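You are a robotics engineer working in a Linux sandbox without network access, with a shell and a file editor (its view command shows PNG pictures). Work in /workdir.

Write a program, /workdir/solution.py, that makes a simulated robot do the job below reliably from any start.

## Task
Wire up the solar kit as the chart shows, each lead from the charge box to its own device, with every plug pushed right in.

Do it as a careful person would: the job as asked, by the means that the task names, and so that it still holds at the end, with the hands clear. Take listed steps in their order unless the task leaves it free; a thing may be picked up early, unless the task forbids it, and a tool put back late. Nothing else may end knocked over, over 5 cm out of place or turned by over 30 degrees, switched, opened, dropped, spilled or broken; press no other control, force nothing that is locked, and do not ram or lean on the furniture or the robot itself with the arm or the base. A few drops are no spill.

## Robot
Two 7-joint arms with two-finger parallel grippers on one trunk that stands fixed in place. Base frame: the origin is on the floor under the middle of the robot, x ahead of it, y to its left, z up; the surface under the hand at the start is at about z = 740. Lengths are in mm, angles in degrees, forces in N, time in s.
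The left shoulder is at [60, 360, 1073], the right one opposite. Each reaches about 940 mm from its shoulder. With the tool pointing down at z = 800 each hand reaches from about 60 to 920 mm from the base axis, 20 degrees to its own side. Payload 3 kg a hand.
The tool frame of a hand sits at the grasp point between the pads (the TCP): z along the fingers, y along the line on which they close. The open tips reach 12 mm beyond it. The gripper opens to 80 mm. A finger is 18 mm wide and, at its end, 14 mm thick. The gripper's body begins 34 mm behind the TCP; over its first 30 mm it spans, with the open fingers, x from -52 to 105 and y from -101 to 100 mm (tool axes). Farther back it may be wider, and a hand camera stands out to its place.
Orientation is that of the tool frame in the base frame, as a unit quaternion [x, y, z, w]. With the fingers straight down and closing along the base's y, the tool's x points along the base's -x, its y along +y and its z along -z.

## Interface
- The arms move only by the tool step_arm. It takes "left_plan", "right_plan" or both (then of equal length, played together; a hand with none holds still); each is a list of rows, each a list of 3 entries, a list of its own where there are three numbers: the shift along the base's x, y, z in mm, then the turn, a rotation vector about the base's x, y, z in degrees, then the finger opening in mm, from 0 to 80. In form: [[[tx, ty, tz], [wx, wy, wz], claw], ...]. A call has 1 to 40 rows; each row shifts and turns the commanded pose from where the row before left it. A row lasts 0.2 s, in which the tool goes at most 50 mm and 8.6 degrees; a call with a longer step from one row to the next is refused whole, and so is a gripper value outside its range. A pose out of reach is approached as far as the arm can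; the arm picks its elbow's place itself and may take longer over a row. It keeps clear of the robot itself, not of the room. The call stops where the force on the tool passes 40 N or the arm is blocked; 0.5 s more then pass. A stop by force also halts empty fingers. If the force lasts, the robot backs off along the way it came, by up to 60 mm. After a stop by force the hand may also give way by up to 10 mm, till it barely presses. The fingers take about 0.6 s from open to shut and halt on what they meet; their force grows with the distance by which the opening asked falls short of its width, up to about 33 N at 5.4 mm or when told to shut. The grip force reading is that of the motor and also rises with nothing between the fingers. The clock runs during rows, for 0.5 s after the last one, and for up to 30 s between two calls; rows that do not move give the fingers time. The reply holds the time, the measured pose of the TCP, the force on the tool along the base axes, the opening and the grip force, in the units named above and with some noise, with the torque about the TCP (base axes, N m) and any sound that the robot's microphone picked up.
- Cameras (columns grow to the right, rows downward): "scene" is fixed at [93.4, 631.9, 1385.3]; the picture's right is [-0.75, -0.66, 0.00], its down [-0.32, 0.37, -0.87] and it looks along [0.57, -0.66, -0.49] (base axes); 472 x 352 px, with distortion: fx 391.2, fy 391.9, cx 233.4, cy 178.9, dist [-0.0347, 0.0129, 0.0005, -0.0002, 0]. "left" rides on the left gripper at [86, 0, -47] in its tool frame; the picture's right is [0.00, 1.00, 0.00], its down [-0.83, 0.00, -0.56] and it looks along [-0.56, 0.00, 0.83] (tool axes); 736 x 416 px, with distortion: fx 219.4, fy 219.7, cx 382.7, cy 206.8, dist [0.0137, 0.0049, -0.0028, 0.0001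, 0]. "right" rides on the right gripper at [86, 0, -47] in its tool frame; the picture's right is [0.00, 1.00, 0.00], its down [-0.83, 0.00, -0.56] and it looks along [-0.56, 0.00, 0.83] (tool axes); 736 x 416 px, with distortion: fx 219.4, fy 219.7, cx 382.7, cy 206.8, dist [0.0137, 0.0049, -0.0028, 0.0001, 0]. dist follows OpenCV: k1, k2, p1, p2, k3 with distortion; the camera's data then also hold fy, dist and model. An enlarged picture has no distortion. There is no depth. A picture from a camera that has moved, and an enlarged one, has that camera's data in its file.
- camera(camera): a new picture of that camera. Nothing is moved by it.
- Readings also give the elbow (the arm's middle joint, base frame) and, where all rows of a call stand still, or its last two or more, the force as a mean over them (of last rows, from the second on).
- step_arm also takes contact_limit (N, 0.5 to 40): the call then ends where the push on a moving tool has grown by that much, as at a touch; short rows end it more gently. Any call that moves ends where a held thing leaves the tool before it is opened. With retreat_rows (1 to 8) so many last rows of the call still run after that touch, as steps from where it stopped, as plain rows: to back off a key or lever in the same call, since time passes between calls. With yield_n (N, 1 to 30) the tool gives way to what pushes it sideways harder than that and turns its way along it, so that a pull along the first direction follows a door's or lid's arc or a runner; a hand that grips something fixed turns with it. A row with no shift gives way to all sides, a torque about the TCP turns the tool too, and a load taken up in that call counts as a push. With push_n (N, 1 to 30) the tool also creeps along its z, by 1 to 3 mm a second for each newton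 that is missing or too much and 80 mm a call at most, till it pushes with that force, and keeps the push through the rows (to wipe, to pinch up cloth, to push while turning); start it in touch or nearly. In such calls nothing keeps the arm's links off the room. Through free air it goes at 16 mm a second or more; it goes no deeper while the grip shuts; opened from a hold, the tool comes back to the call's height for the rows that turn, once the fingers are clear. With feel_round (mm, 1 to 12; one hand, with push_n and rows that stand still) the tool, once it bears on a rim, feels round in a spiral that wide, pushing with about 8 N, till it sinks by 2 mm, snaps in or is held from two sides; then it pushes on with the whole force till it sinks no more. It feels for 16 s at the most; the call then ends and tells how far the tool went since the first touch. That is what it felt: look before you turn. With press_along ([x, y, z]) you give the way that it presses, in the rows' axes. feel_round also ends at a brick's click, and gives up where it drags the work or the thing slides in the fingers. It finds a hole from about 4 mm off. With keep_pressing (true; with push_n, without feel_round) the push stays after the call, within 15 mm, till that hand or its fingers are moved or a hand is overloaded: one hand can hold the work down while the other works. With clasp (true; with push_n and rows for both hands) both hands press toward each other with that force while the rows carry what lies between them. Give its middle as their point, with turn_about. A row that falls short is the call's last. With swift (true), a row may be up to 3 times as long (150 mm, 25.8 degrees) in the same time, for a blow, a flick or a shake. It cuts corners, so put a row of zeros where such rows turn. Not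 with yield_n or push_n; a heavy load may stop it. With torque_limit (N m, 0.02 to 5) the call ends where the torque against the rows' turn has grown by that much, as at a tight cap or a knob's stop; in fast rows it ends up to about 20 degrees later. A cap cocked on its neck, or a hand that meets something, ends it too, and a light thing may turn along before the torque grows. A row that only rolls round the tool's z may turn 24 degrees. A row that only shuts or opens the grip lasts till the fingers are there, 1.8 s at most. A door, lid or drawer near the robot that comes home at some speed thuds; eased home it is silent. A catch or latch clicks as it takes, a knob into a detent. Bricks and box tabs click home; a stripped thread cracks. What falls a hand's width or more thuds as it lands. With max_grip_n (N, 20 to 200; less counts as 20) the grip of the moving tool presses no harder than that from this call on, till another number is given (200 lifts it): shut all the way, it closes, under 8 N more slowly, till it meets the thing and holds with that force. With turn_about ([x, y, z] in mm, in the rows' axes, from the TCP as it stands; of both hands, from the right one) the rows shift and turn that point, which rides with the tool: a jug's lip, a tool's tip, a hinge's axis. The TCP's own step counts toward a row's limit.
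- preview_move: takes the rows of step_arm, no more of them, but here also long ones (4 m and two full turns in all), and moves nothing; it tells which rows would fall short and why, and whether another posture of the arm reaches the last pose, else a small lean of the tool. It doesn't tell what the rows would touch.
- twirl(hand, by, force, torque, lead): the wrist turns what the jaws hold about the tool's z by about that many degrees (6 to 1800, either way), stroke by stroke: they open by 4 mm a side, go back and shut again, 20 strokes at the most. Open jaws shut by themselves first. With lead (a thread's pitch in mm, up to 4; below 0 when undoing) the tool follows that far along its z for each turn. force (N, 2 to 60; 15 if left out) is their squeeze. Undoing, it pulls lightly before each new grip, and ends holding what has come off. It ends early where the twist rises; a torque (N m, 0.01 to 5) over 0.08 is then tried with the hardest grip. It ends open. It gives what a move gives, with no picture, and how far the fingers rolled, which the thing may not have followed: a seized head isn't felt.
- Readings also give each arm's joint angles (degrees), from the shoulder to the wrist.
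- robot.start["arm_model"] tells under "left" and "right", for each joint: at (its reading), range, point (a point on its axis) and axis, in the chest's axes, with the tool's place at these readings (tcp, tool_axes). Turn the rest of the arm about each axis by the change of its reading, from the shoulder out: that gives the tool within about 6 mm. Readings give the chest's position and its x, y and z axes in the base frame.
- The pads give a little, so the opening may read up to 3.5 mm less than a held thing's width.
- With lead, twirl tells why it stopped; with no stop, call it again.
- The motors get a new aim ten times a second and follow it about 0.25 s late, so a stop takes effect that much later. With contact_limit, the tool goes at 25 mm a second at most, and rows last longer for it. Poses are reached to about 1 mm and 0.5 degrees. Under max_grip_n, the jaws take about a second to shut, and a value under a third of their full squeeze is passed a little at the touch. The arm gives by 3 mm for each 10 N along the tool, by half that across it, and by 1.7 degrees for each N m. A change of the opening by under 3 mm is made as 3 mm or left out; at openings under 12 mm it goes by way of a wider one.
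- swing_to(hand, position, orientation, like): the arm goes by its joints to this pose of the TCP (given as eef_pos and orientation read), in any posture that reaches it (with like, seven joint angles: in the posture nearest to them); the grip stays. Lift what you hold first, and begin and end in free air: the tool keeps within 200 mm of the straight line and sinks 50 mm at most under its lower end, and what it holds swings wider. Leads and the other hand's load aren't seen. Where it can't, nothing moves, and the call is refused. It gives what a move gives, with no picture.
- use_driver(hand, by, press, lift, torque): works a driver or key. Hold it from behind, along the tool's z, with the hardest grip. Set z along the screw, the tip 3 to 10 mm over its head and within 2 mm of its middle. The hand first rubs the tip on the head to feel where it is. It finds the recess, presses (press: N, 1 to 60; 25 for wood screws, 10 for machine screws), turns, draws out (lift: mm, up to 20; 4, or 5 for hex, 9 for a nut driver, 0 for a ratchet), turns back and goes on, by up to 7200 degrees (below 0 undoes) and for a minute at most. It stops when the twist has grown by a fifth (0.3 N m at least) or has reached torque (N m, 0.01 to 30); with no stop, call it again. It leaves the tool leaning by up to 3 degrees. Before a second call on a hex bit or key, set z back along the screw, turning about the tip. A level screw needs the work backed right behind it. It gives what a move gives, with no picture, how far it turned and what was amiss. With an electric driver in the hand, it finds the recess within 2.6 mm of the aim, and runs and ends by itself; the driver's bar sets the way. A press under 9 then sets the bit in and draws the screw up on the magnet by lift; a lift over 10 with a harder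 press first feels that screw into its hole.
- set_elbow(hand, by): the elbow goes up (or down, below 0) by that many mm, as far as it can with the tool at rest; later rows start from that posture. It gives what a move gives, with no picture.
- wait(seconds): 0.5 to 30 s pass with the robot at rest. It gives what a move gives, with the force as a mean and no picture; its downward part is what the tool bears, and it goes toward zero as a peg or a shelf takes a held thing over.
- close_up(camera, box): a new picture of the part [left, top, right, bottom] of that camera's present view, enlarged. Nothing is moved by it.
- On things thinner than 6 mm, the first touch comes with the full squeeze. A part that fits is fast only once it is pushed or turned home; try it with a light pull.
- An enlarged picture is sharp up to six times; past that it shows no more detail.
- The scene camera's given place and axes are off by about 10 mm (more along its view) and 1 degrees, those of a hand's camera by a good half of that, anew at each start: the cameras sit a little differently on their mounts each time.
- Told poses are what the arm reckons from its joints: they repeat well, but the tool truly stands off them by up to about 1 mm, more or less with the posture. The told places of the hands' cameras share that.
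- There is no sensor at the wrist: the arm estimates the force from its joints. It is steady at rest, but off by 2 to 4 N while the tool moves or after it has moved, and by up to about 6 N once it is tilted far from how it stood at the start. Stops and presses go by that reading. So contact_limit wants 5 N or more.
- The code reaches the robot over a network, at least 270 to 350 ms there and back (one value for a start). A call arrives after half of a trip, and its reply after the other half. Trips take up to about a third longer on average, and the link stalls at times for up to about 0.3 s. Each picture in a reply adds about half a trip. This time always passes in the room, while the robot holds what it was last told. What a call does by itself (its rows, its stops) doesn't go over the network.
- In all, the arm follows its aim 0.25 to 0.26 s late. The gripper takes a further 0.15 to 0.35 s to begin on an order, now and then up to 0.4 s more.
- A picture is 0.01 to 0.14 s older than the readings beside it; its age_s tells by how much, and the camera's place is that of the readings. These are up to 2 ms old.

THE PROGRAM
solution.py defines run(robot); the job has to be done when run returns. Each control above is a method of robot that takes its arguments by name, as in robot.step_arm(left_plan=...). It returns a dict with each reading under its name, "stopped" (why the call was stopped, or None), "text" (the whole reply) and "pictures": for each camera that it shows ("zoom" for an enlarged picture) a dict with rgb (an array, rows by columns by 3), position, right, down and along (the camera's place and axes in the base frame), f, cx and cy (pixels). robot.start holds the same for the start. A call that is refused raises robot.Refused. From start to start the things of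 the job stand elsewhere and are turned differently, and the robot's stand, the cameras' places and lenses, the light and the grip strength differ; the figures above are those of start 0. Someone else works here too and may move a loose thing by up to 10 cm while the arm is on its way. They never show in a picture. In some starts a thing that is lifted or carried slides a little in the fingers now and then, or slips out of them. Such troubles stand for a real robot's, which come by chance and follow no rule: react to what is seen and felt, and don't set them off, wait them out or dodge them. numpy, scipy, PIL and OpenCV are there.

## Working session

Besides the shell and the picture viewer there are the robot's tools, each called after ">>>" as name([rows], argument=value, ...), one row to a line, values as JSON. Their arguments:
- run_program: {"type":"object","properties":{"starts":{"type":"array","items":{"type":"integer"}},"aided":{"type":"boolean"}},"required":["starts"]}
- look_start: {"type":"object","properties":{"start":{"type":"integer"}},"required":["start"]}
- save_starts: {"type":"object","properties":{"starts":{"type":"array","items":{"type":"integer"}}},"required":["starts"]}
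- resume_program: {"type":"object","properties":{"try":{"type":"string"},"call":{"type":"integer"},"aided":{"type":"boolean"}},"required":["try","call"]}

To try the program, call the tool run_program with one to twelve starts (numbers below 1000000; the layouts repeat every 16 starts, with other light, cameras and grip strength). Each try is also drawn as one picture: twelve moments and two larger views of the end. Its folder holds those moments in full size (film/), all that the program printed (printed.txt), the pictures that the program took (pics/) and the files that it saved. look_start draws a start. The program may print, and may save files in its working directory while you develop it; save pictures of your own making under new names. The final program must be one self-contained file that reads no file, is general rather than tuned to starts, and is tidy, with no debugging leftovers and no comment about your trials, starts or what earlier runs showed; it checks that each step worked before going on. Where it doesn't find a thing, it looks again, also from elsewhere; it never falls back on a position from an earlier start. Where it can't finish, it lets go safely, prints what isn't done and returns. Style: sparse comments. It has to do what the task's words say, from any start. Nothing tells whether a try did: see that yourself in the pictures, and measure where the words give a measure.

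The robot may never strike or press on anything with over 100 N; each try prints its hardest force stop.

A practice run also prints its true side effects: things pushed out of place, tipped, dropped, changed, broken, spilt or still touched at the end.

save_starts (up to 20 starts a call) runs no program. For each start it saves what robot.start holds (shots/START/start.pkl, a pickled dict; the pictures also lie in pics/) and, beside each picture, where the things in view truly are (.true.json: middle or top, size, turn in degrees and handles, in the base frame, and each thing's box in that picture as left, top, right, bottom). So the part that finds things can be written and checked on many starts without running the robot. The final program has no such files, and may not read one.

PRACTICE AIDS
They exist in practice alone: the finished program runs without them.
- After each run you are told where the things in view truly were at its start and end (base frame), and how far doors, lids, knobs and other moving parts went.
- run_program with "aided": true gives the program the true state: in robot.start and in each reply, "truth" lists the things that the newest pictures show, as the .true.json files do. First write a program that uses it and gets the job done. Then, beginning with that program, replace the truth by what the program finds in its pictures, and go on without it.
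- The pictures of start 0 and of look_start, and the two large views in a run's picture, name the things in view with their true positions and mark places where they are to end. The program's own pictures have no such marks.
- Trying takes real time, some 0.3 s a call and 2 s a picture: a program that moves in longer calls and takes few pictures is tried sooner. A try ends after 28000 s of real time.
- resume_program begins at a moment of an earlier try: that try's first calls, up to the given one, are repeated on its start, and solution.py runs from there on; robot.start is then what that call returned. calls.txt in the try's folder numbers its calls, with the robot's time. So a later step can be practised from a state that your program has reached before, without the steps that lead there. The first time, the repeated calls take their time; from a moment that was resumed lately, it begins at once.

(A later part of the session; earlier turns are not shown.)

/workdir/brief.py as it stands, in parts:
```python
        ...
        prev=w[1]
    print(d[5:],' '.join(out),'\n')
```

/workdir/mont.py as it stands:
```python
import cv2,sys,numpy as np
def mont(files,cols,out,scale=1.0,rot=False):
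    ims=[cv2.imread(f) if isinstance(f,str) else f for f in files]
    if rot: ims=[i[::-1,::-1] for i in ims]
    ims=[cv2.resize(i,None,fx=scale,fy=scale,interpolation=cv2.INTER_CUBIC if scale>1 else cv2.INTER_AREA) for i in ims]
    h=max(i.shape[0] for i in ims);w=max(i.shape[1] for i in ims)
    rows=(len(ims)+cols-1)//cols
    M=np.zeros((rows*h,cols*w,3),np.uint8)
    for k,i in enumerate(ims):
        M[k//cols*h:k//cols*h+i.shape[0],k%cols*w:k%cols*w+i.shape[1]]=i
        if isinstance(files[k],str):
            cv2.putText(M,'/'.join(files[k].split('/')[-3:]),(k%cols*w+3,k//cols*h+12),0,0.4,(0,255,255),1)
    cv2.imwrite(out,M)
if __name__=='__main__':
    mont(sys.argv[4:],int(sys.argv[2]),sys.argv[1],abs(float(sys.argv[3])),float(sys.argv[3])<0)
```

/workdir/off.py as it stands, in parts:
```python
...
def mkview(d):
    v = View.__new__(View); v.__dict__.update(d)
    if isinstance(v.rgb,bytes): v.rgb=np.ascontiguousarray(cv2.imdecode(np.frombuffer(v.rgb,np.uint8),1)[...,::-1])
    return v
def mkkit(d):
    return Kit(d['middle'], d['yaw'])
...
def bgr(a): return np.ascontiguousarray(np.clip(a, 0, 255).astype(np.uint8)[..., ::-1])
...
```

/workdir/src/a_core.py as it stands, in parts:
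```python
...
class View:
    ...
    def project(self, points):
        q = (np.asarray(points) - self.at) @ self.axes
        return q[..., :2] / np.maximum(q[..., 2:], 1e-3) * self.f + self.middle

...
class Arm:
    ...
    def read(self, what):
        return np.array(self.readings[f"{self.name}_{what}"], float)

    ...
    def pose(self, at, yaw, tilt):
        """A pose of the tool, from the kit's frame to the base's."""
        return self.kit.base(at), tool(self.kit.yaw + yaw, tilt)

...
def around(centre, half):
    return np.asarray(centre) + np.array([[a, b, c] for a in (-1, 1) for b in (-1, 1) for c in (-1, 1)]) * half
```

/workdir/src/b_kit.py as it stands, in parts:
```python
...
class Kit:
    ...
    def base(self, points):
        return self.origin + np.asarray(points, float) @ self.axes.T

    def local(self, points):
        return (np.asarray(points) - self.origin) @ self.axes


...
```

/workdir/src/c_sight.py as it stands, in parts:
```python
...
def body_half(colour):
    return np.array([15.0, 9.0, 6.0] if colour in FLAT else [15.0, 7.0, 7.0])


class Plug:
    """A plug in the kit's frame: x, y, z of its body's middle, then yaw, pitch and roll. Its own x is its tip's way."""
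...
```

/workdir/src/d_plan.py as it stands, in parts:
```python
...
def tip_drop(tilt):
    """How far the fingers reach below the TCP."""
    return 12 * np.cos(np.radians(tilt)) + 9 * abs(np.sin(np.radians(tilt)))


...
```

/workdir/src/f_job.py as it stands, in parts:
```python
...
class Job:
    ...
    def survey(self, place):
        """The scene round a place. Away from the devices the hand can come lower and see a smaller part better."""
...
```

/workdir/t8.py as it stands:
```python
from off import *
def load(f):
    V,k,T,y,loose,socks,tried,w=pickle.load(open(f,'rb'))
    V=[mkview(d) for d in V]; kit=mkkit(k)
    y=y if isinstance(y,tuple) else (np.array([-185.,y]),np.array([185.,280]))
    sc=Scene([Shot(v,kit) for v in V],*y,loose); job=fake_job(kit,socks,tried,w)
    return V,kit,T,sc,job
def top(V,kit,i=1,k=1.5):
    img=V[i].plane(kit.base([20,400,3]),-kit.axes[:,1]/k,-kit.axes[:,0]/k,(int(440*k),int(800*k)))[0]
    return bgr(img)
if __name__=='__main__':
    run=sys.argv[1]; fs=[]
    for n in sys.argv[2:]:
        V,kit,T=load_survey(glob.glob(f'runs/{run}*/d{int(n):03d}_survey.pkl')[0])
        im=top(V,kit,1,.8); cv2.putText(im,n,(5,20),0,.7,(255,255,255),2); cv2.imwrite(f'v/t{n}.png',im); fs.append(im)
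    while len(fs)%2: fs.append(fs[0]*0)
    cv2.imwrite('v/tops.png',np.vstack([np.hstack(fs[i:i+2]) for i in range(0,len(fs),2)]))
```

View /workdir/v/why.png

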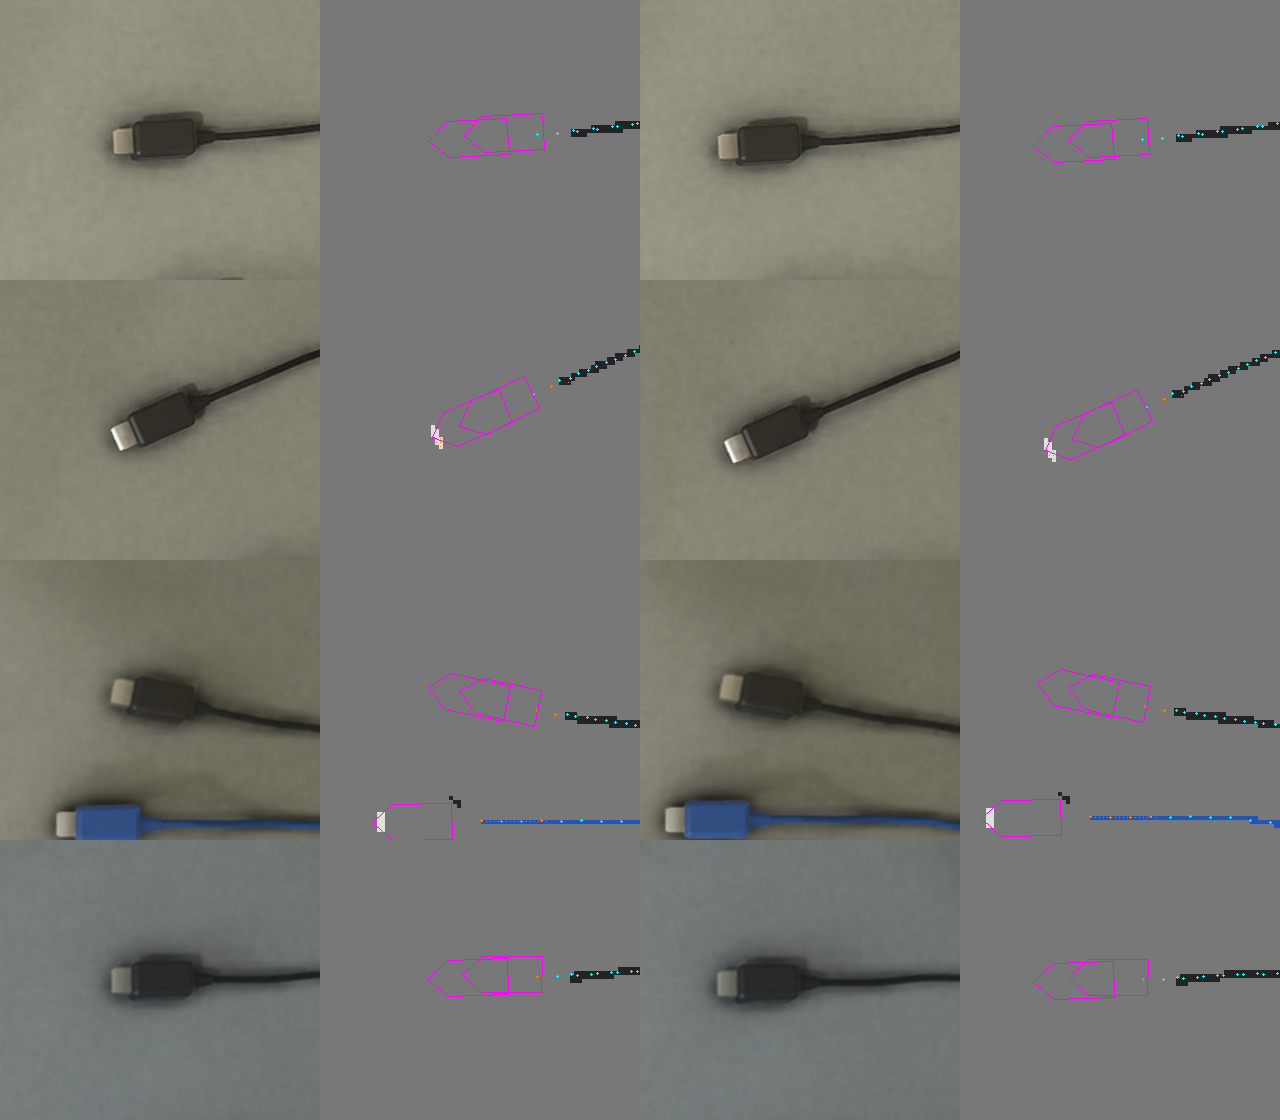

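```bash
cd /workdir && python3 - <<'E'
s=open('brief.py').read()
s=s.replace("    print(d[5:],' '.join(out),'\\n')","    t=' '.join(out)+' '\n    t=re.sub(r'((?:#\\d+ L (\\w+) \\S+ c\\d+ >\\S+ ){2})(?:#\\d+ L \\2 \\S+ c\\d+ >\\S+ )+',r'\\1... ',t)\n    if len(sys.argv)>2: t=re.sub(r'#\\d+ P (\\w+) \\S+ c\\d+ \\w+ OK0',r'P\\1',t); t=re.sub(r'#\\d+ O (\\w+) \\S+ c\\d+',r'O\\1',t)\n    print(d[5:],t,'\\n')")
open('brief.py','w').write(s)
E
python3 brief.py '015_start[579]' s; python3 brief.py '015_start1?' s; grep -h "fall short" runs/015*/dbg.txt | cut -c1-330 | awk 'NR%3==1' | head -12; grep -h -B1 "passed its" runs/015_start[36]/dbg.txt | cut -c1-200
```

```text
015_start5 Ogre Oblu Obla #10 L yel r(-225,-216|83)b28 c6 >-229,-156,-15 Oyel #14 D red l(-57,50|0) c10 Ored #18 L whi r(-99,-145|51)b28 c10 >-145,-144,-45 #19 L whi r(-150,-154|-65)b0 c7 >-145,-36,45 Owhi #23 L whi l(-267,572|83)b45 c8 >-193,614,75 Pwhi #26 L whi l(-265,103|-125)b28 c5 >-278,28,-105 #27 L whi l(-271,27|-90)b0 c4 >-296,31,-120 ... Pwhi Pred Pred #42 P yel l(-459,608|85) c5 pan #42 P yel l(-459,608|85) c5 pan #42 L yel l(-455,643|85)b-28 c6 >-400,616,75 #43 P yel l(-402,607|77) c0 pan #43 P yel l(-402,607|77) c1 pan #43 L yel l(-400,615|77)b0 c4 >-424,628,105 #44 P yel l(-423,619|103) c0 pan #44 P yel l(-423,619|103) c1 pan #44 L yel l(-424,626|103)b0 c4 >-376,628,105  

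015_start7 Oyel Obla Oblu Owhi #13 L gre l(-236,194|-59)b28 c6 >-229,144,-15 Ogre #17 D red l(-56,108|0) c7 Ored Pred Pred Pgre Pgre Pwhi @-370,0 #32 L whi l(-404,107|-108)b28 c5 >-373,40,-105 #33 L whi l(-375,39|-103)b0 c4 >-322,10,-90 ... Pwhi Pblu #40 P blu r(-359,-83|96) c0 cha no OK4 #42 L bla r(-430,-102|102)b28 c4 >-376,-58,75 #43 L bla r(-373,-86|97)b28 c4 >-435,-45,90 ... #45 L bla r(-374,-76|96)b28 c4 FORCE40@1255s >-436,-32,90 #46 L bla r(-447,-1|108)b-28 c6 >-388,3,90 #47 L bla r(-382,-42|98)b28 c4 >-328,-14,75 ...  

015_start9 Oyel !!128s the left hand was held up on its way THUD@133 Ogre Ogre Ogre Ogre Ogre Ogre Ogre Ogre Ogre Ogre Obla Oblu Obla Oblu Ogre #11 D whi r(-58,-156|0) c8 Obla !!342s the black plug is not in the fingers a Owhi !!396s the left hand was held up on its way THUD@401 #16 L bla l(-110,46|-2)b-28 c9 >-157,-36,-45 Obla #20 D red r(-73,68|0) c7 Ored Ored Ored @-385,417 Owhi Owhi Owhi Owhi Oyel @-384,469 Owhi Owhi Owhi Owhi Owhi #29 L whi l(-395,490|320)b0 c4 #29 L whi l(-389,485|320)b8 c4 #29 L whi l(-395,490|320)b0 c4 #29 L whi l(-389,485|320)b8 c4 #29 L whi l(-401,495|320)b-8 c5 @-370,0 Owhi Pwhi #36 P whi l(-274,94|-92) c2 cha no OK4 Pyel #40 L yel l(-362,84|-91)b0 c4 >-292,66,-120 #41 L yel l(-295,64|-87)b0 c4 >-248,34,-105 ... Pyel Pred  

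015_start11 Oyel Ogre Oblu Obla #13 D whi r(-58,-121|0) c7 Owhi #17 D red l(-72,71|0) c7 Ored Pred #23 P red l(-271,88|-88) c1 cha no OK4 Pwhi @-370,0 @-185,300 #29 L whi l(-301,440|100)b0 c4 >-205,420,105 Pwhi #32 L bla r(-272,-122|88)b28 c5 >-218,-107,60 #33 L bla r(-227,-129|59)b28 c6 >-157,-116,60 ... Pbla @-185,0 #39 L blu r(-359,-33|92)b-28 c10 >-289,-60,75 @-185,0 @-370,0 @-185,300 @-185,-300 Pbla Pblu #48 P blu r(-290,-79|78) c1 cha no no no >-266,-59,105 #50 P blu r(-262,-69|104) c1 cha no no no !!1333s the right hand was held up on its way #52 D blu r(-62,-68|0) c7 #53 L blu r(-129,-60|48)b0 c7 >-205,-31,90 #54 P blu r(-202,-40|91) c2 cha no no no >-229,-26,120 #56 P blu r(-226,-34|114) c2 cha no no no >-193,-23,90 #58 P blu r(-191,-30|89) c3 cha no no no >-229,-36,120  

015_start13 Ogre Obla Oblu #10 L yel r(-204,-204|72)b28 c7 >-193,-96,15 Oyel Ored Owhi Pwhi #22 L whi l(-273,96|-131)b28 c5 >-266,28,-120 Pwhi Pred #27 L red l(-348,78|-75)b0 c4 >-377,74,-120 #28 L red l(-377,75|-117)b0 c4 >-344,54,-105 ...  

015_start14 Oyel Oblu Ogre Obla #13 D whi r(-81,-64|0) c7 #14 L whi r(-139,-58|102)b0 c7 >-145,-36,-15 Owhi #18 D red l(-55,121|0) c9 Ored Pred Pred Pwhi Pwhi #30 L bla r(-268,-115|89)b28 c5 >-208,-87,75 #31 L bla r(-214,-112|73)b28 c7 >-265,-75,90 ... Pbla @-185,0 #41 L bla r(-350,-107|89)b28 c8 >-289,-84,75 @-185,0 @-370,0 @-185,300 @-185,-300 Pbla Pgre Pgre #52 P blu r(-425,-609|-85) c0 fan no OK4 Pblu  

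015_start15 Oyel Ogre Oblu #10 D red r(-51,144|0) c10 Ored #14 L bla r(-100,-69|63)b-28 c11 !!380s the black plug is not in the fingers a #15 D whi r(-84,16|0) c12 Obla Owhi Pwhi Pwhi #26 L bla r(-314,-137|69)b28 c5 >-239,-104,75 #27 L bla r(-246,-125|31)b28 c6 >-277,-90,75 ... Pbla #37 L bla r(-354,29|96)b35 c7 FORCE40@987s !!988s the black plug is not in the fingers a @-185,0 @-370,0 #40 L gre r(-425,-41|87)b-28 c10 >-313,-104,60 @-185,0 @-370,0 @-185,300 @-185,-300 Pbla Pred Pred Pblu Pblu  

81 left hand would fall short: row 13, 14, 15, 16 (row 13: joint 2, 4 at its end (1 is at the shoulder); short by 228.0 mm and 0.0 degrees; another posture of the arm reaches the last pose)
81 left hand would fall short: row 13, 14, 15, 16 (row 13: joint 2, 4 at its end (1 is at the shoulder); short by 228.0 mm and 0.0 degrees; another posture of the arm reaches the last pose)
742 left hand would fall short: row 2, 3, 4, 5, 6, 7 (row 2: the arm would meet the robot's body; short by 37.0 mm and 41.0 degrees; another posture of the arm reaches the last pose)
1220 left hand would fall short: row 2, 3, 4, 5, 6, 7 (row 2: the arm would meet the robot's body; short by 15.0 mm and 15.0 degrees; another posture of the arm reaches the last pose)
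1291 left hand would fall short: row 4 (row 4: joint 7 at its end (1 is at the shoulder); short by 36.0 mm and 10.0 degrees; another posture of the arm reaches the last pose)
85 left hand would fall short: row 13 (row 13: joint 2, 4 at its end (1 is at the shoulder); short by 229.0 mm and 0.0 degrees; another posture of the arm reaches the last pose)
85 left hand would fall short: row 13 (row 13: joint 2, 4 at its end (1 is at the shoulder); short by 224.0 mm and 0.0 degrees; another posture of the arm reaches the last pose)
156 right hand would fall short: row 13 (row 13: joint 2, 4 at its end (1 is at the shoulder); short by 224.0 mm and 0.0 degrees; another posture of the arm reaches the last pose)
156 right hand would fall short: row 13 (row 13: joint 2, 4 at its end (1 is at the shoulder); short by 224.0 mm and 0.0 degrees; another posture of the arm reaches the last pose)
156 right hand would fall short: row 13 (row 13: joint 2, 4 at its end (1 is at the shoulder); short by 224.0 mm and 0.0 degrees; another posture of the arm reaches the last pose)
156 right hand would fall short: row 13, 14, 15 (row 13: joint 2, 4 at its end (1 is at the shoulder); short by 230.0 mm and 0.0 degrees; another posture of the arm reaches the last pose)
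171 right hand would fall short: row 13, 14, 15 (row 13: joint 2, 4 at its end (1 is at the shoulder); short by 230.0 mm and 0.0 degrees; another posture of the arm reaches the last pose)
190     TRUE hoist 
195   mv r [-358.9  -86.5   14.3] y93 t-0.2 w 5.0 F [-1  0  1] q [-25  37  49 147 -78  28   1] stopped in row 4 (right hand): the force on the tool passed its limit at 40 N (the readings are from afte
--
942   mv r [-250.4 -123.2   14. ] y76 t-0.0 w 19.2 F [0 0 1] q [ 26  26   1 142  -2  11 -47] 
943   mv r [-250.2 -123.4   13.9] y76 t-0.0 w 2.4 F [-1  0  2] q [ 26  26   1 142  -2  11 -47] stopped in row 1 (right hand): the force on the tool passed its limit at 40 N (the readings are from afte
--
1121   mv r [-193.8  -96.9   37.9] y60 t0.1 w 19.4 F [-2  0  1] q [ 42  29 -14 131  18  22 -47] 
1123   mv r [-193.8  -96.8   13.8] y60 t0.1 w 19.4 F [-1  1  1] q [ 42  33 -12 130  21  20 -49] stopped in row 8 (right hand): the force on the tool passed its limit at 40 N (the readings are from aft
--
691   mv r [-209.6 -115.    37.5] y73 t-0.2 w 18.7 F [0 0 0] q [ 25  32   2 122  -3  25 -42] 
694   mv r [-209.6 -114.5   13.6] y73 t-0.2 w 18.7 F [ 0 -2  1] q [ 25  36   2 121  -4  23 -42] stopped in row 8 (right hand): the force on the tool passed its limit at 40 N (the readings are from aft
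--
770   mv r [-252.4 -156.5   63.1] y90 t0.2 w 1.3 F [0 1 0] q [ 28  23  -2 135   3  23 -66] 
775   mv r [-252.5  -91.7   14.1] y90 t0.0 w 1.3 F [ 0 -1  0] q [ 33  33  -1 126   2  20 -59] stopped in row 4 (right hand): the force on the tool passed its limit at 40 N (the readings are from after
--
1231   mv r [-302.   -22.2   62.5] y75 t0.0 w 1.4 F [1 0 1] q [ 50  27  -8 128   9  26 -40] 
1236   mv r [-286.4   40.7   14. ] y75 t0.4 w 1.4 F [1 0 1] q [ 51  39  -6 114   9  26 -36] stopped in row 4 (right hand): the force on the tool passed its limit at 40 N (the readings are from after t
```

```bash
cd /workdir && sed -n '/SCENE 48 /,/SCENE 50 /p' runs/015_start11/dbg.txt | sed 's/ q \[[^]]*\]//' | cut -c1-210 | sed -n '1,32p'; echo; sed -n '/SCENE 41 /,/SCENE 43 /p' runs/015_start8/dbg.txt | sed 's/ q \[[^]]*\]//' | cut -c1-210 | sed -n '1,2p;9,44p'; cat t11.py
```

```text
1162 SCENE 48 at -287,-62 found 2 of 5 cpu 52 yel(-424 76 7|-86)?0.67/0.03 blu(-288 -71 7|78)
1162 MOVE plug in blue right [-289.7  -79.1   16. ] yaw 78 tilt 27 open 27 behind 8 cost 0.6 charge box
1169   mv r [-291.   -80.   114.9] y78 t17.8 w 26.8 F [-1  0 -1] 
1171   mv r [-289.7  -79.3   39.8] y78 t27.5 w 26.8 F [-2  0 -1] 
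1173   mv r [-289.2  -79.2   16.6] y78 t27.5 w 26.8 F [-1  0  0] 
1175   mv r [-289.2  -79.1   16.6] y78 t27.2 w 17.4 F [-1  0 -1] 
1178   mv r [-289.3  -79.2  120.1] y78 t27.5 w 17.4 F [ 0 -1 -2] 
1185   mv r [-145.7  -58.9  110.9] y0 t18.2 w 17.4 F [-1 -1 -1] 
1188   mv r [-50.6 -60.2  60.8] y-0 t28.7 w 17.4 F [ 0  0 -1] 
1190   mv r [-37.5 -59.8  61.6] y0 t29.1 w 17.4 F [-1  0 -2] 
1192   mv r [-34.3 -59.9  61.8] y-0 t29.1 w 17.4 F [ 0  0 -1] stopped in row 4 (right hand): TOUCH
1192 depth -1.05
1194   mv r [-30.4 -59.8  61.7] y-0 t28.7 w 17.4 F [-24  -5   2] 
1194 not seated [2.8 0.2 0.2]
1195   mv r [-30.5 -59.8  61.7] y-0 t28.8 w 17.2 F [ 1 -1 -4] 
1197   mv r [-31.  -59.8  61.5] y-0 t29.2 w 17.2 F [-3 -2 -2] stopped in row 2 (right hand): TOUCH
1197 depth 2.25
1205   mv r [-30.  -59.7  63.7] y0 t26.6 w 17.4 F [-1  0 -3] the right tool went since the first touch: [0.9, -0.1, 2.1] stopped in row 10 (right hand): it sank and bears again, or is held from two sides
1207   mv r [-29.8 -59.5  63.9] y0 t26.1 w 17.4 F [-24  -6   4] 
1207 not seated [3.4 0.5 2.4]
1209   mv r [-30.  -59.5  63.6] y0 t26.8 w 17.4 F [ 5  1 -3] 
1210   mv r [-30.7 -59.6  63.2] y0 t27.4 w 17.4 F [-1  0 -3] stopped in row 2 (right hand): TOUCH
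1210 depth 2.55
1228   mv r [-30.6 -60.3  63.1] y1 t27.5 w 17.4 F [-9  6  2] the right tool went since the first touch: [0.2, -0.8, -0.2]
1230   mv r [-30.5 -60.4  63.3] y1 t27.1 w 17.4 F [-27   2   5] 
1230 not seated [ 2.7 -0.4  1.8]
1232   mv r [-30.6 -60.5  62.8] y1 t28.0 w 17.4 F [ 2  8 -1] 
1234   mv r [-78.3 -64.7  84.1] y-1 t28.4 w 17.4 F [ 1 -1 -2] 
1234 place [-266.5  -59.3  105. ]
1242   mv r [-248.2 -129.7   62. ] y105 t18.5 w 17.4 F [-1  0 -1] 
1247   mv r [-264.1  -67.4   17. ] y105 t27.0 w 17.4 F [-1 -1  0] 
1248   mv r [-264.1  -67.5   17. ] y105 t27.0 w 26.3 F [ 0 -1  0] 

1040 SCENE 41 at -185,-300 found 1 of 3 cpu 41 bla(-310 -525 6|-106)
1040 MOVE plug in black right [-307.2 -514.7   15.9] yaw -106 tilt 31 open 27 behind 11 cost 0.2 radio
1073   mv r [ -54.8 -305.4   61.4] y-0 t31.8 w 17.2 F [-1 -1  1] 
1075   mv r [ -39.6 -304.9   61.3] y-0 t31.8 w 17.2 F [-2 -1  1] 
1077   mv r [ -36.3 -305.    61.4] y-0 t31.9 w 17.2 F [-2  0  1] stopped in row 5 (right hand): TOUCH
1077 depth -0.27
1077     true plug-socket [-24.3  -0.6   3.3] in hand [12.  -0.8 -5.7] yaw -1.0 tilt 78
1080   mv r [ -36.2 -305.2   61.5] y0 t31.6 w 17.2 F [-24  -2   7] 
1080 not seated [-0.2 -0.  -0.1]
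1080     true plug-socket [-24.3  -0.6   3.3] in hand [11.9 -0.6 -5.8] yaw 0.0 tilt 78
1081   mv r [ -35.2 -305.3   62.2] y0 t32.3 w 17.2 F [ 2 -2  3] 
1082   mv r [ -41.2 -304.6   60.8] y0 t32.0 w 17.2 F [0 0 2] 
1084   mv r [ -37.1 -305.8   61.9] y0 t31.7 w 17.2 F [0 0 2] 
1084 depth -1.07
1084     true plug-socket [-25.3  -1.6   4.3] in hand [11.8 -1.  -5.2] yaw 0.0 tilt 80
1092   mv r [ -33.4 -305.6   65. ] y-0 t28.8 w 17.2 F [-1 -1  1] the right tool went since the first touch: [1.4, -0.2, 2.2] stopped in row 10 (right hand): it sank and bears again, or is held from two sides
1092     true plug-socket [-21.3  -1.6   6.3] in hand [12.1 -1.2 -6.3] yaw -1.0 tilt 76
1095   mv r [ -33.2 -305.7   65.2] y-0 t28.2 w 17.2 F [-24   0   7] 
1095 not seated [ 2.8 -0.5  3.6]
1095     true plug-socket [-21.3  -1.6   6.3] in hand [11.9 -1.1 -6.5] yaw -1.0 tilt 76
1096   mv r [ -33.3 -305.8   64.7] y-0 t29.1 w 17.2 F [1 0 0] 
1097   mv r [ -34.  -305.4   64.1] y-0 t29.8 w 17.2 F [-1  0  0] stopped in row 2 (right hand): TOUCH
1097 depth 2.03
1097     true plug-socket [-22.3  -1.6   5.3] in hand [11.7 -1.4 -6.4] yaw 0.0 tilt 77
1115   mv r [ -33.4 -307.5   64.6] y2 t29.4 w 17.2 F [-7 14 -2] the right tool went since the first touch: [0.6, -2.1, 0.7]
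1115     true plug-socket [-22.3  -2.6   5.3] in hand [11.1 -0.3 -6.9] yaw 2.0 tilt 76
1117   mv r [ -33.3 -307.7   64.8] y2 t29.2 w 17.2 F [-23  12   3] 
1117 not seated [ 2.7 -2.5  3.2]
1117     true plug-socket [-22.3  -2.6   6.3] in hand [11.  -0.1 -6.1] yaw 2.0 tilt 76
1118   mv r [ -33.6 -307.8   64.6] y2 t29.8 w 17.2 F [ 2 14 -3] 
1121   mv r [ -81.9 -313.8   86.8] y-1 t32.2 w 17.2 F [-1  0  2] 
1121 TROUBLE the right hand was held up on its way
1123   mv r [-110.  -313.3   86.9] y-1 t32.2 w 17.2 F [ 1 -1  3] 
1126   mv r [-109.9 -313.2   18.6] y-1 t32.2 w 17.2 F [-1 -1  2] 
1128   mv r [-110.  -313.2   18.7] y-2 t32.0 w 27.2 F [-1 -1  2] 
1131   mv r [-145.5 -313.2  169.2] y-2 t32.0 w 27.2 F [ 0 -2  0] 
1133   mv r [-121.3 -439.9  271.4] y0 t-22.3 w 79.8 F [ 2 -1  1] 
1137   mv r [-209.  -179.9  275. ] y0 t-8.9 w 79.8 F [ 0 -1  2] 
from off import *
ims=[]
for f in sorted(glob.glob(f'runs/{sys.argv[1]}*/d*_held.pkl')):
    V,k,T,at,axes,col,behind,tilt,sock=pickle.load(open(f,'rb'))
    v=mkview(V[0]); kit=mkkit(k)
    half=body_half(col)
    c=kit.local(at)+[behind,0,half[2]-tip_drop(tilt)-1]
    p=Plug(col,[*c,0,-1,0]); im=bgr(v.rgb)
    for q in v.project(kit.base(around(c,half))): cv2.circle(im,tuple(q.round().astype(int).tolist()),3,(255,0,255),-1)
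    ims.append(cv2.resize(im[::-1,::-1][:,130:-130],None,fx=.67,fy=.67))
while len(ims)%4: ims.append(ims[0]*0)
cv2.imwrite('v/held.png',np.vstack([np.hstack(ims[i:i+4]) for i in range(0,len(ims),4)]))
```

```bash
cd /workdir && cat > t11.py <<'E'
from off import *
ims=[]
for a in sys.argv[1:]:
  r,s,n=a.split(':')
  for f in sorted(glob.glob(f'runs/{r}_start{s}/d0{n}_held.pkl')):
    V,k,T,at,axes,col,behind,tilt,sock=pickle.load(open(f,'rb'))
    v=mkview(V[0]); kit=mkkit(k)
    half=body_half(col)
    c=kit.local(at)+[behind,0,half[2]-tip_drop(tilt)-1]
    p=Plug(col,[*c,0,-1,0]); im=bgr(v.rgb*1.3)
    for q in v.project(kit.base(around(c,half))): cv2.circle(im,tuple(q.round().astype(int).tolist()),2,(255,0,255),-1)
    im=cv2.resize(im[::-1,::-1][:,130:-130],None,fx=.67,fy=.67); cv2.putText(im,s+':'+f[-11:-9],(5,20),0,.6,(255,255,255),2); ims.append(im)
while len(ims)%4: ims.append(ims[0]*0)
cv2.imwrite('v/held.png',np.vstack([np.hstack(ims[i:i+4]) for i in range(0,len(ims),4)]))
E
python3 t11.py 015:11:4[79] 015:11:5[157] 015:8:42 015:8:27 015:8:37; grep -h -E "depth|seated" runs/015_start11/dbg.txt | awk '$1>1100' | tr '\n' ';'; echo; grep -h -E "calib|devices" runs/015_start11/dbg.txt | cut -c1-200; for s in 0 7 8 9 11 14; do grep -B5 "not seated" runs/015_start$s/dbg.txt | grep -E "depth|true|not seated" | head -3 | tr '\n' ';' | tr -s ' '; echo; done
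```

```text
1144 depth 3.73;1149 seated 0 [10.6  0.2 -0.4];1192 depth -1.05;1194 not seated [2.8 0.2 0.2];1197 depth 2.25;1207 not seated [3.4 0.5 2.4];1210 depth 2.55;1230 not seated [ 2.7 -0.4  1.8];1291 depth -2.36;1293 not seated [1.7 0.6 0.3];1296 depth 1.64;1307 not seated [2.5 0.9 2.2];1310 depth 2.14;1330 not seated [2.6 0.3 2.7];1440 depth -1.0;1443 not seated [2.4 0.7 0.8];1446 depth 1.7;1456 not seated [2.5 0.5 2.6];1459 depth 1.4;1478 not seated [2.8 0.5 1.1];1536 depth -0.2;1538 not seated [0.5 0.4 0.7];1543 depth -1.2;1562 not seated [ 2.6 -1.1 -1.3];1565 depth 2.4;1585 not seated [ 2.7 -0.3 -3.7];1642 depth 0.56;1644 not seated [1.  0.6 0.6];1648 depth -1.74;1668 not seated [2.4 0.3 3.4];1671 depth 1.56;1682 not seated [ 2.5 -0.4  4.1];
27 calib right [6, 6, 6, 6, 6, 6, 6, 6] [-2.3 -2.1  7.7  0.4 -0.3 -0.6] [771.   20.7 791.6] -0.04 0.3
36 devices {'green': array([[  -0. , -195. ,   52.6]]), 'black': array([[   0. , -305. ,   53.1]]), 'blue': array([[   0. , -425. ,   53.5]])}
67 calib left [6, 6, 6, 6, 6, 6, 6, 6] [-5.  -1.  -5.8  0.1 -0.2  0.3] [770.7  19.6 792. ] -0.12 0.1
74 devices {'white': array([[ -0. , 200.3,  51.7]]), 'red': array([[ -0. , 305.7,  51.7],
745 depth 0.23;745 true plug-socket [-23.4 -1.1 0.2] in hand [ 9.6 0. -8.8] yaw 1.0 tilt 91;747 not seated [ 3.4 -1.1 0.5];
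1105 depth 2.26;1108 not seated [2.5 0.4 0.6];
535 depth -0.2;535 true plug-socket [-24.7 1. -1.1] in hand [ 9.9 0.9 -8.8] yaw 0.0 tilt 88;537 not seated [-0.1 0.1 0. ];
866 depth -0.88;866 true plug-socket [-25.1 -0.3 -3.4] in hand [ 9.6 -0.6 -11.4] yaw 0.0 tilt 88;868 not seated [-0.7 -0.5 0.1];
582 depth -0.26;582 true plug-socket [-24.9 0.4 -2. ] in hand [ 9.3 0. -10. ] yaw -1.0 tilt 88;584 not seated [-0.1 -0. 0.2];
1454 depth 0.56;1456 not seated [ 0.8 -0.6 -0.6];
```

View /workdir/v/held.png

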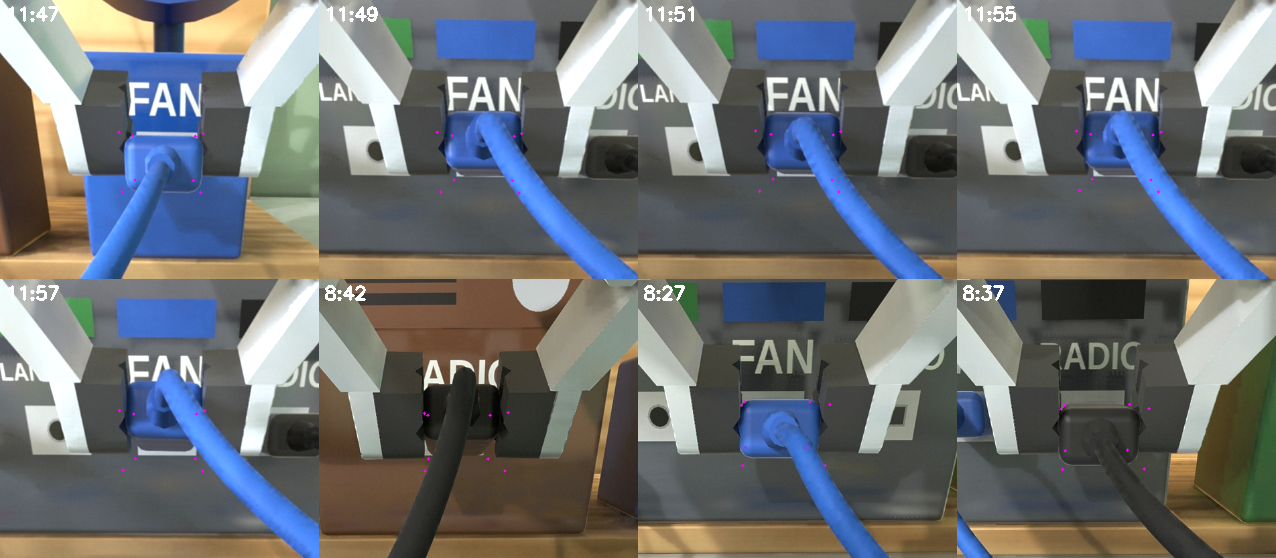

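```bash
cd /workdir && cat > t16.py <<'E'
from t8 import *
# crops of a plug in each shot, with the fitted box
rows=[]
for a in sys.argv[1:]:
    r,s,n,c=a.split(':'); V,kit,T,sc,job=load(glob.glob(f'runs/{r}_start{s}/d{int(n):03d}_survey.pkl')[0])
    p=[p for p in sc.plugs if p.colour==c][0]; print(a,p.pose.round(1),'%.2f'%p.score,[(kit.local(t['centre']).round(1),t['tilt']) for t in T or [] if t['name']==c+' plug' and np.linalg.norm(kit.local(t['centre'])-p.at)<20])
    ims=[]
    for v in V:
        q=v.project(kit.base(p.at)); k=3.0*np.linalg.norm(kit.base(p.at)-v.at)/v.f
        M=np.array([[-k,0,120+k*q[0]],[0,-k,75+k*q[1]]]); im=bgr(cv2.warpAffine(v.rgb,M,(240,150),flags=cv2.INTER_CUBIC)*1.3)
        for w in v.project(kit.base(p.at+around(np.zeros(3),p.half)@p.axes.T)): cv2.circle(im,tuple((M@[*w,1]).round().astype(int).tolist()),1,(255,0,255),-1)
        ims.append(im)
    cv2.putText(ims[0],a,(3,12),0,.4,(255,255,255),1); rows.append(np.hstack(ims))
if len(rows)%2: rows.append(rows[0]*0)
cv2.imwrite('v/crops.png',np.vstack([np.hstack(rows[i:i+2]) for i in range(0,len(rows),2)]))
E
python3 t16.py 015:11:48:blue 015:11:50:blue 015:11:56:blue 015:8:41:black 015:8:32:red 015:8:20:white 015:5:26:white 015:13:27:red 015:9:40:yellow 015:7:32:white;  python3 t13.py 015:5:26:white 015:5:27:white 015:13:27:red 015:9:40:yellow 015:7:32:white 015:5:23:white; grep -c . /dev/null; python3 - <<'E'
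import json
d=json.load(open('/workdir/shots/0/pics/000_left.true.json')); print((d if isinstance(d,list) else d['things'])[1])
E
```

```text
015:11:48:blue [-288.1  -71.3    7.1   78.3    4.8    1.1] 0.82 []
015:11:50:blue [-264.3  -61.3    7.4  104.1    6.    -1. ] 0.78 []
015:11:56:blue [-229.6  -26.6    7.4  114.     6.4   -0.3] 0.74 []
015:8:41:black [-310.2 -525.2    6.6  253.7    2.3    0.4] 0.68 [(array([-312.7, -525.4,    9.7]), 77)]
015:8:32:red [-417.2  620.5    7.8   83.2    0.     0.3] 0.80 [(array([-417.9,  620.9,    8.4]), 90)]
015:8:20:white [-230.4  632.9    8.8   87.1    6.3   -5.9] 0.53 [(array([-229.9,  633.4,   10.4]), 84)]
015:5:26:white [-280.6   80.4   10.7  234.8  -10.5   -0.1] 0.76 [(array([-280.1,   79.8,   10.6]), 99)]
015:13:27:red [-347.9   78.5    9.9  284.9   10.5    2.9] 0.80 [(array([-347.5,   78. ,   10.4]), 77)]
015:9:40:yellow [-361.7   83.6    9.8  269.3   10.     2.9] 0.80 [(array([-362.1,   83.8,   10.6]), 77)]
015:7:32:white [-412.4   80.5   15.3  254.    -0.7   -8.7] 0.72 [(array([-411. ,   80.1,   11.7]), 74)]
26 white [-280.6   80.4   10.7  234.8  -10.5   -0.1] sc 0.76 base 5.2 solid 0.0 {'black': np.float64(5.2)} wall 124 strain [0.0, 30.0] cord 47
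27 white [-270.8   26.6   10.1  269.5  -14.1    1.6] sc 0.79 base 7.2 solid 0.0 {} wall 169 strain [0.0, 18.2] cord 50
27 red [-347.9   78.5    9.9  284.9   10.5    2.9] sc 0.80 base 4.8 solid 0.0 {} wall 251 strain [0.0, 12.3] cord 40
40 yellow [-361.7   83.6    9.8  269.3   10.     2.9] sc 0.80 base 4.4 solid 0.0 {} wall 260 strain [0.0, 30.0] cord 50
32 white [-412.4   80.5   15.3  254.    -0.7   -8.7] sc 0.72 base 4.2 solid 13.6 {} wall 294 strain [0.0, 30.0] cord 34
23 white [-261.1  616.6    7.3   82.8    1.2   -1. ] sc 0.74 base 0.6 solid 14.0 {} wall 162 strain [0.0, 30.0] cord 50
0
{'name': 'yellow plug', 'centre': [529.0, -32.0, 747.0], 'size': [14.0, 14.0, 50.0], 'yaw': -17.0, 'tilt': 90, 'foot_top_z': [740.0, 754.0], 'box': [244, 145, 272, 157]}
```

View /workdir/v/crops.png

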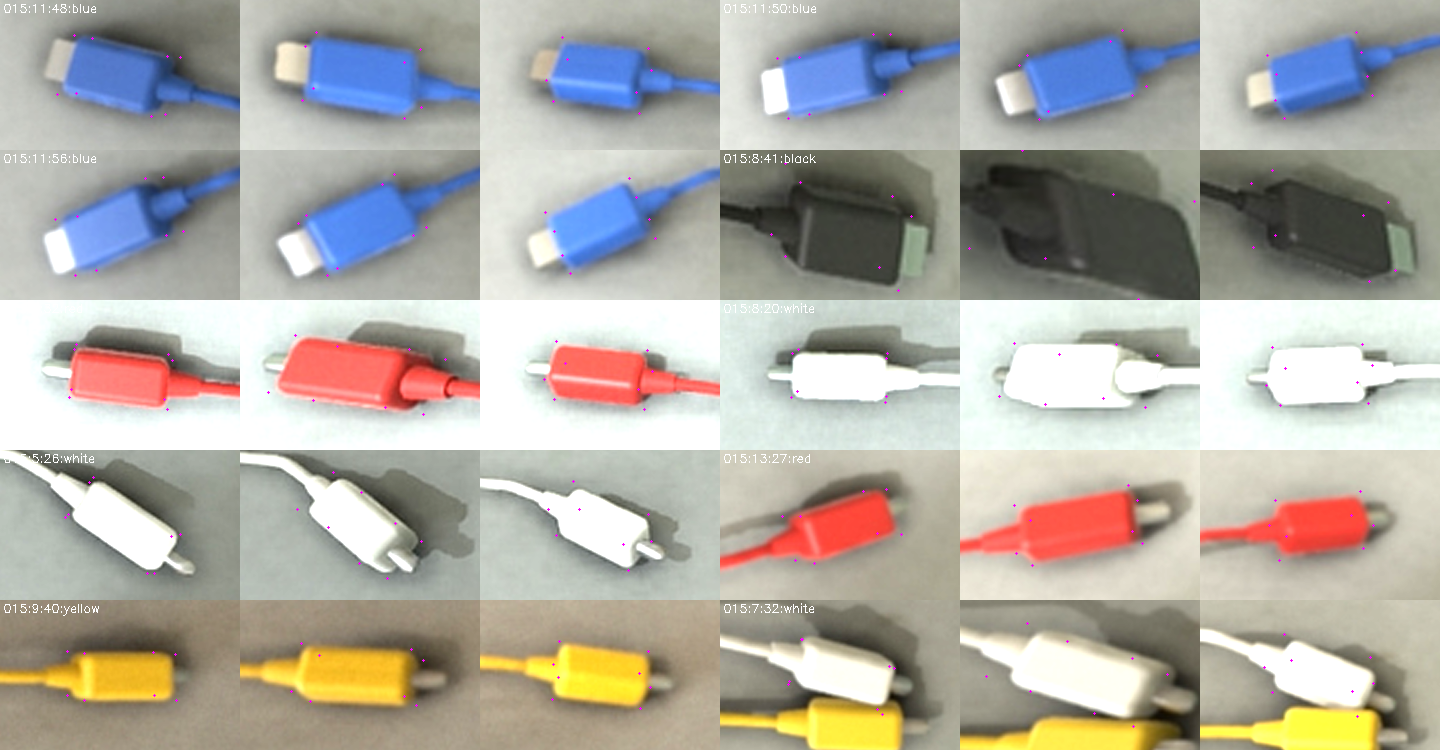

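```bash
cd /workdir
cat > t17.py <<'E'
from t8 import *
ims=[]
for d in sorted(glob.glob('runs/015*')):
    got=0
    fs=sorted(glob.glob(d+'/d*survey.pkl'))
    for f in [fs[0]]+fs[::-3]:
        V,k,T,y=pickle.load(open(f,'rb'))[:4]; kit=mkkit(k)
        if got and y[0][0]>-260: continue
        ts=[kit.local(t['centre']) for t in T or [] if t['name']=='black plug']
        ts=[t for t in ts if (abs(t[:2]-y[0])<y[1]*.8).all() and t[2]<20]
        if not ts: continue
        for v in map(mkview,V[::2]):
            q=v.project(kit.base(ts[0])); k=2.2*((kit.base(ts[0])-v.at)@v.axes[:,2])/v.f
            M=np.array([[-k,0,90+k*q[0]],[0,-k,50+k*q[1]]]); im=cv2.warpAffine(v.rgb,M,(180,100),flags=cv2.INTER_CUBIC).astype(np.float32)
            L=np.log(im+8).mean(2); L-=np.percentile(L,70)
            ims+=[bgr(im*150/np.percentile(im,70)),cv2.applyColorMap(np.clip((L+1.4)*170,0,255).astype(np.uint8),cv2.COLORMAP_JET)]
        got+=1
        if got==2: break
while len(ims)%8: ims.append(ims[0]*0)
cv2.imwrite('v/crops.png',np.vstack([np.hstack(ims[i:i+8]) for i in range(0,len(ims),8)]))
E
python3 t17.py
```

```text
(no output)
```

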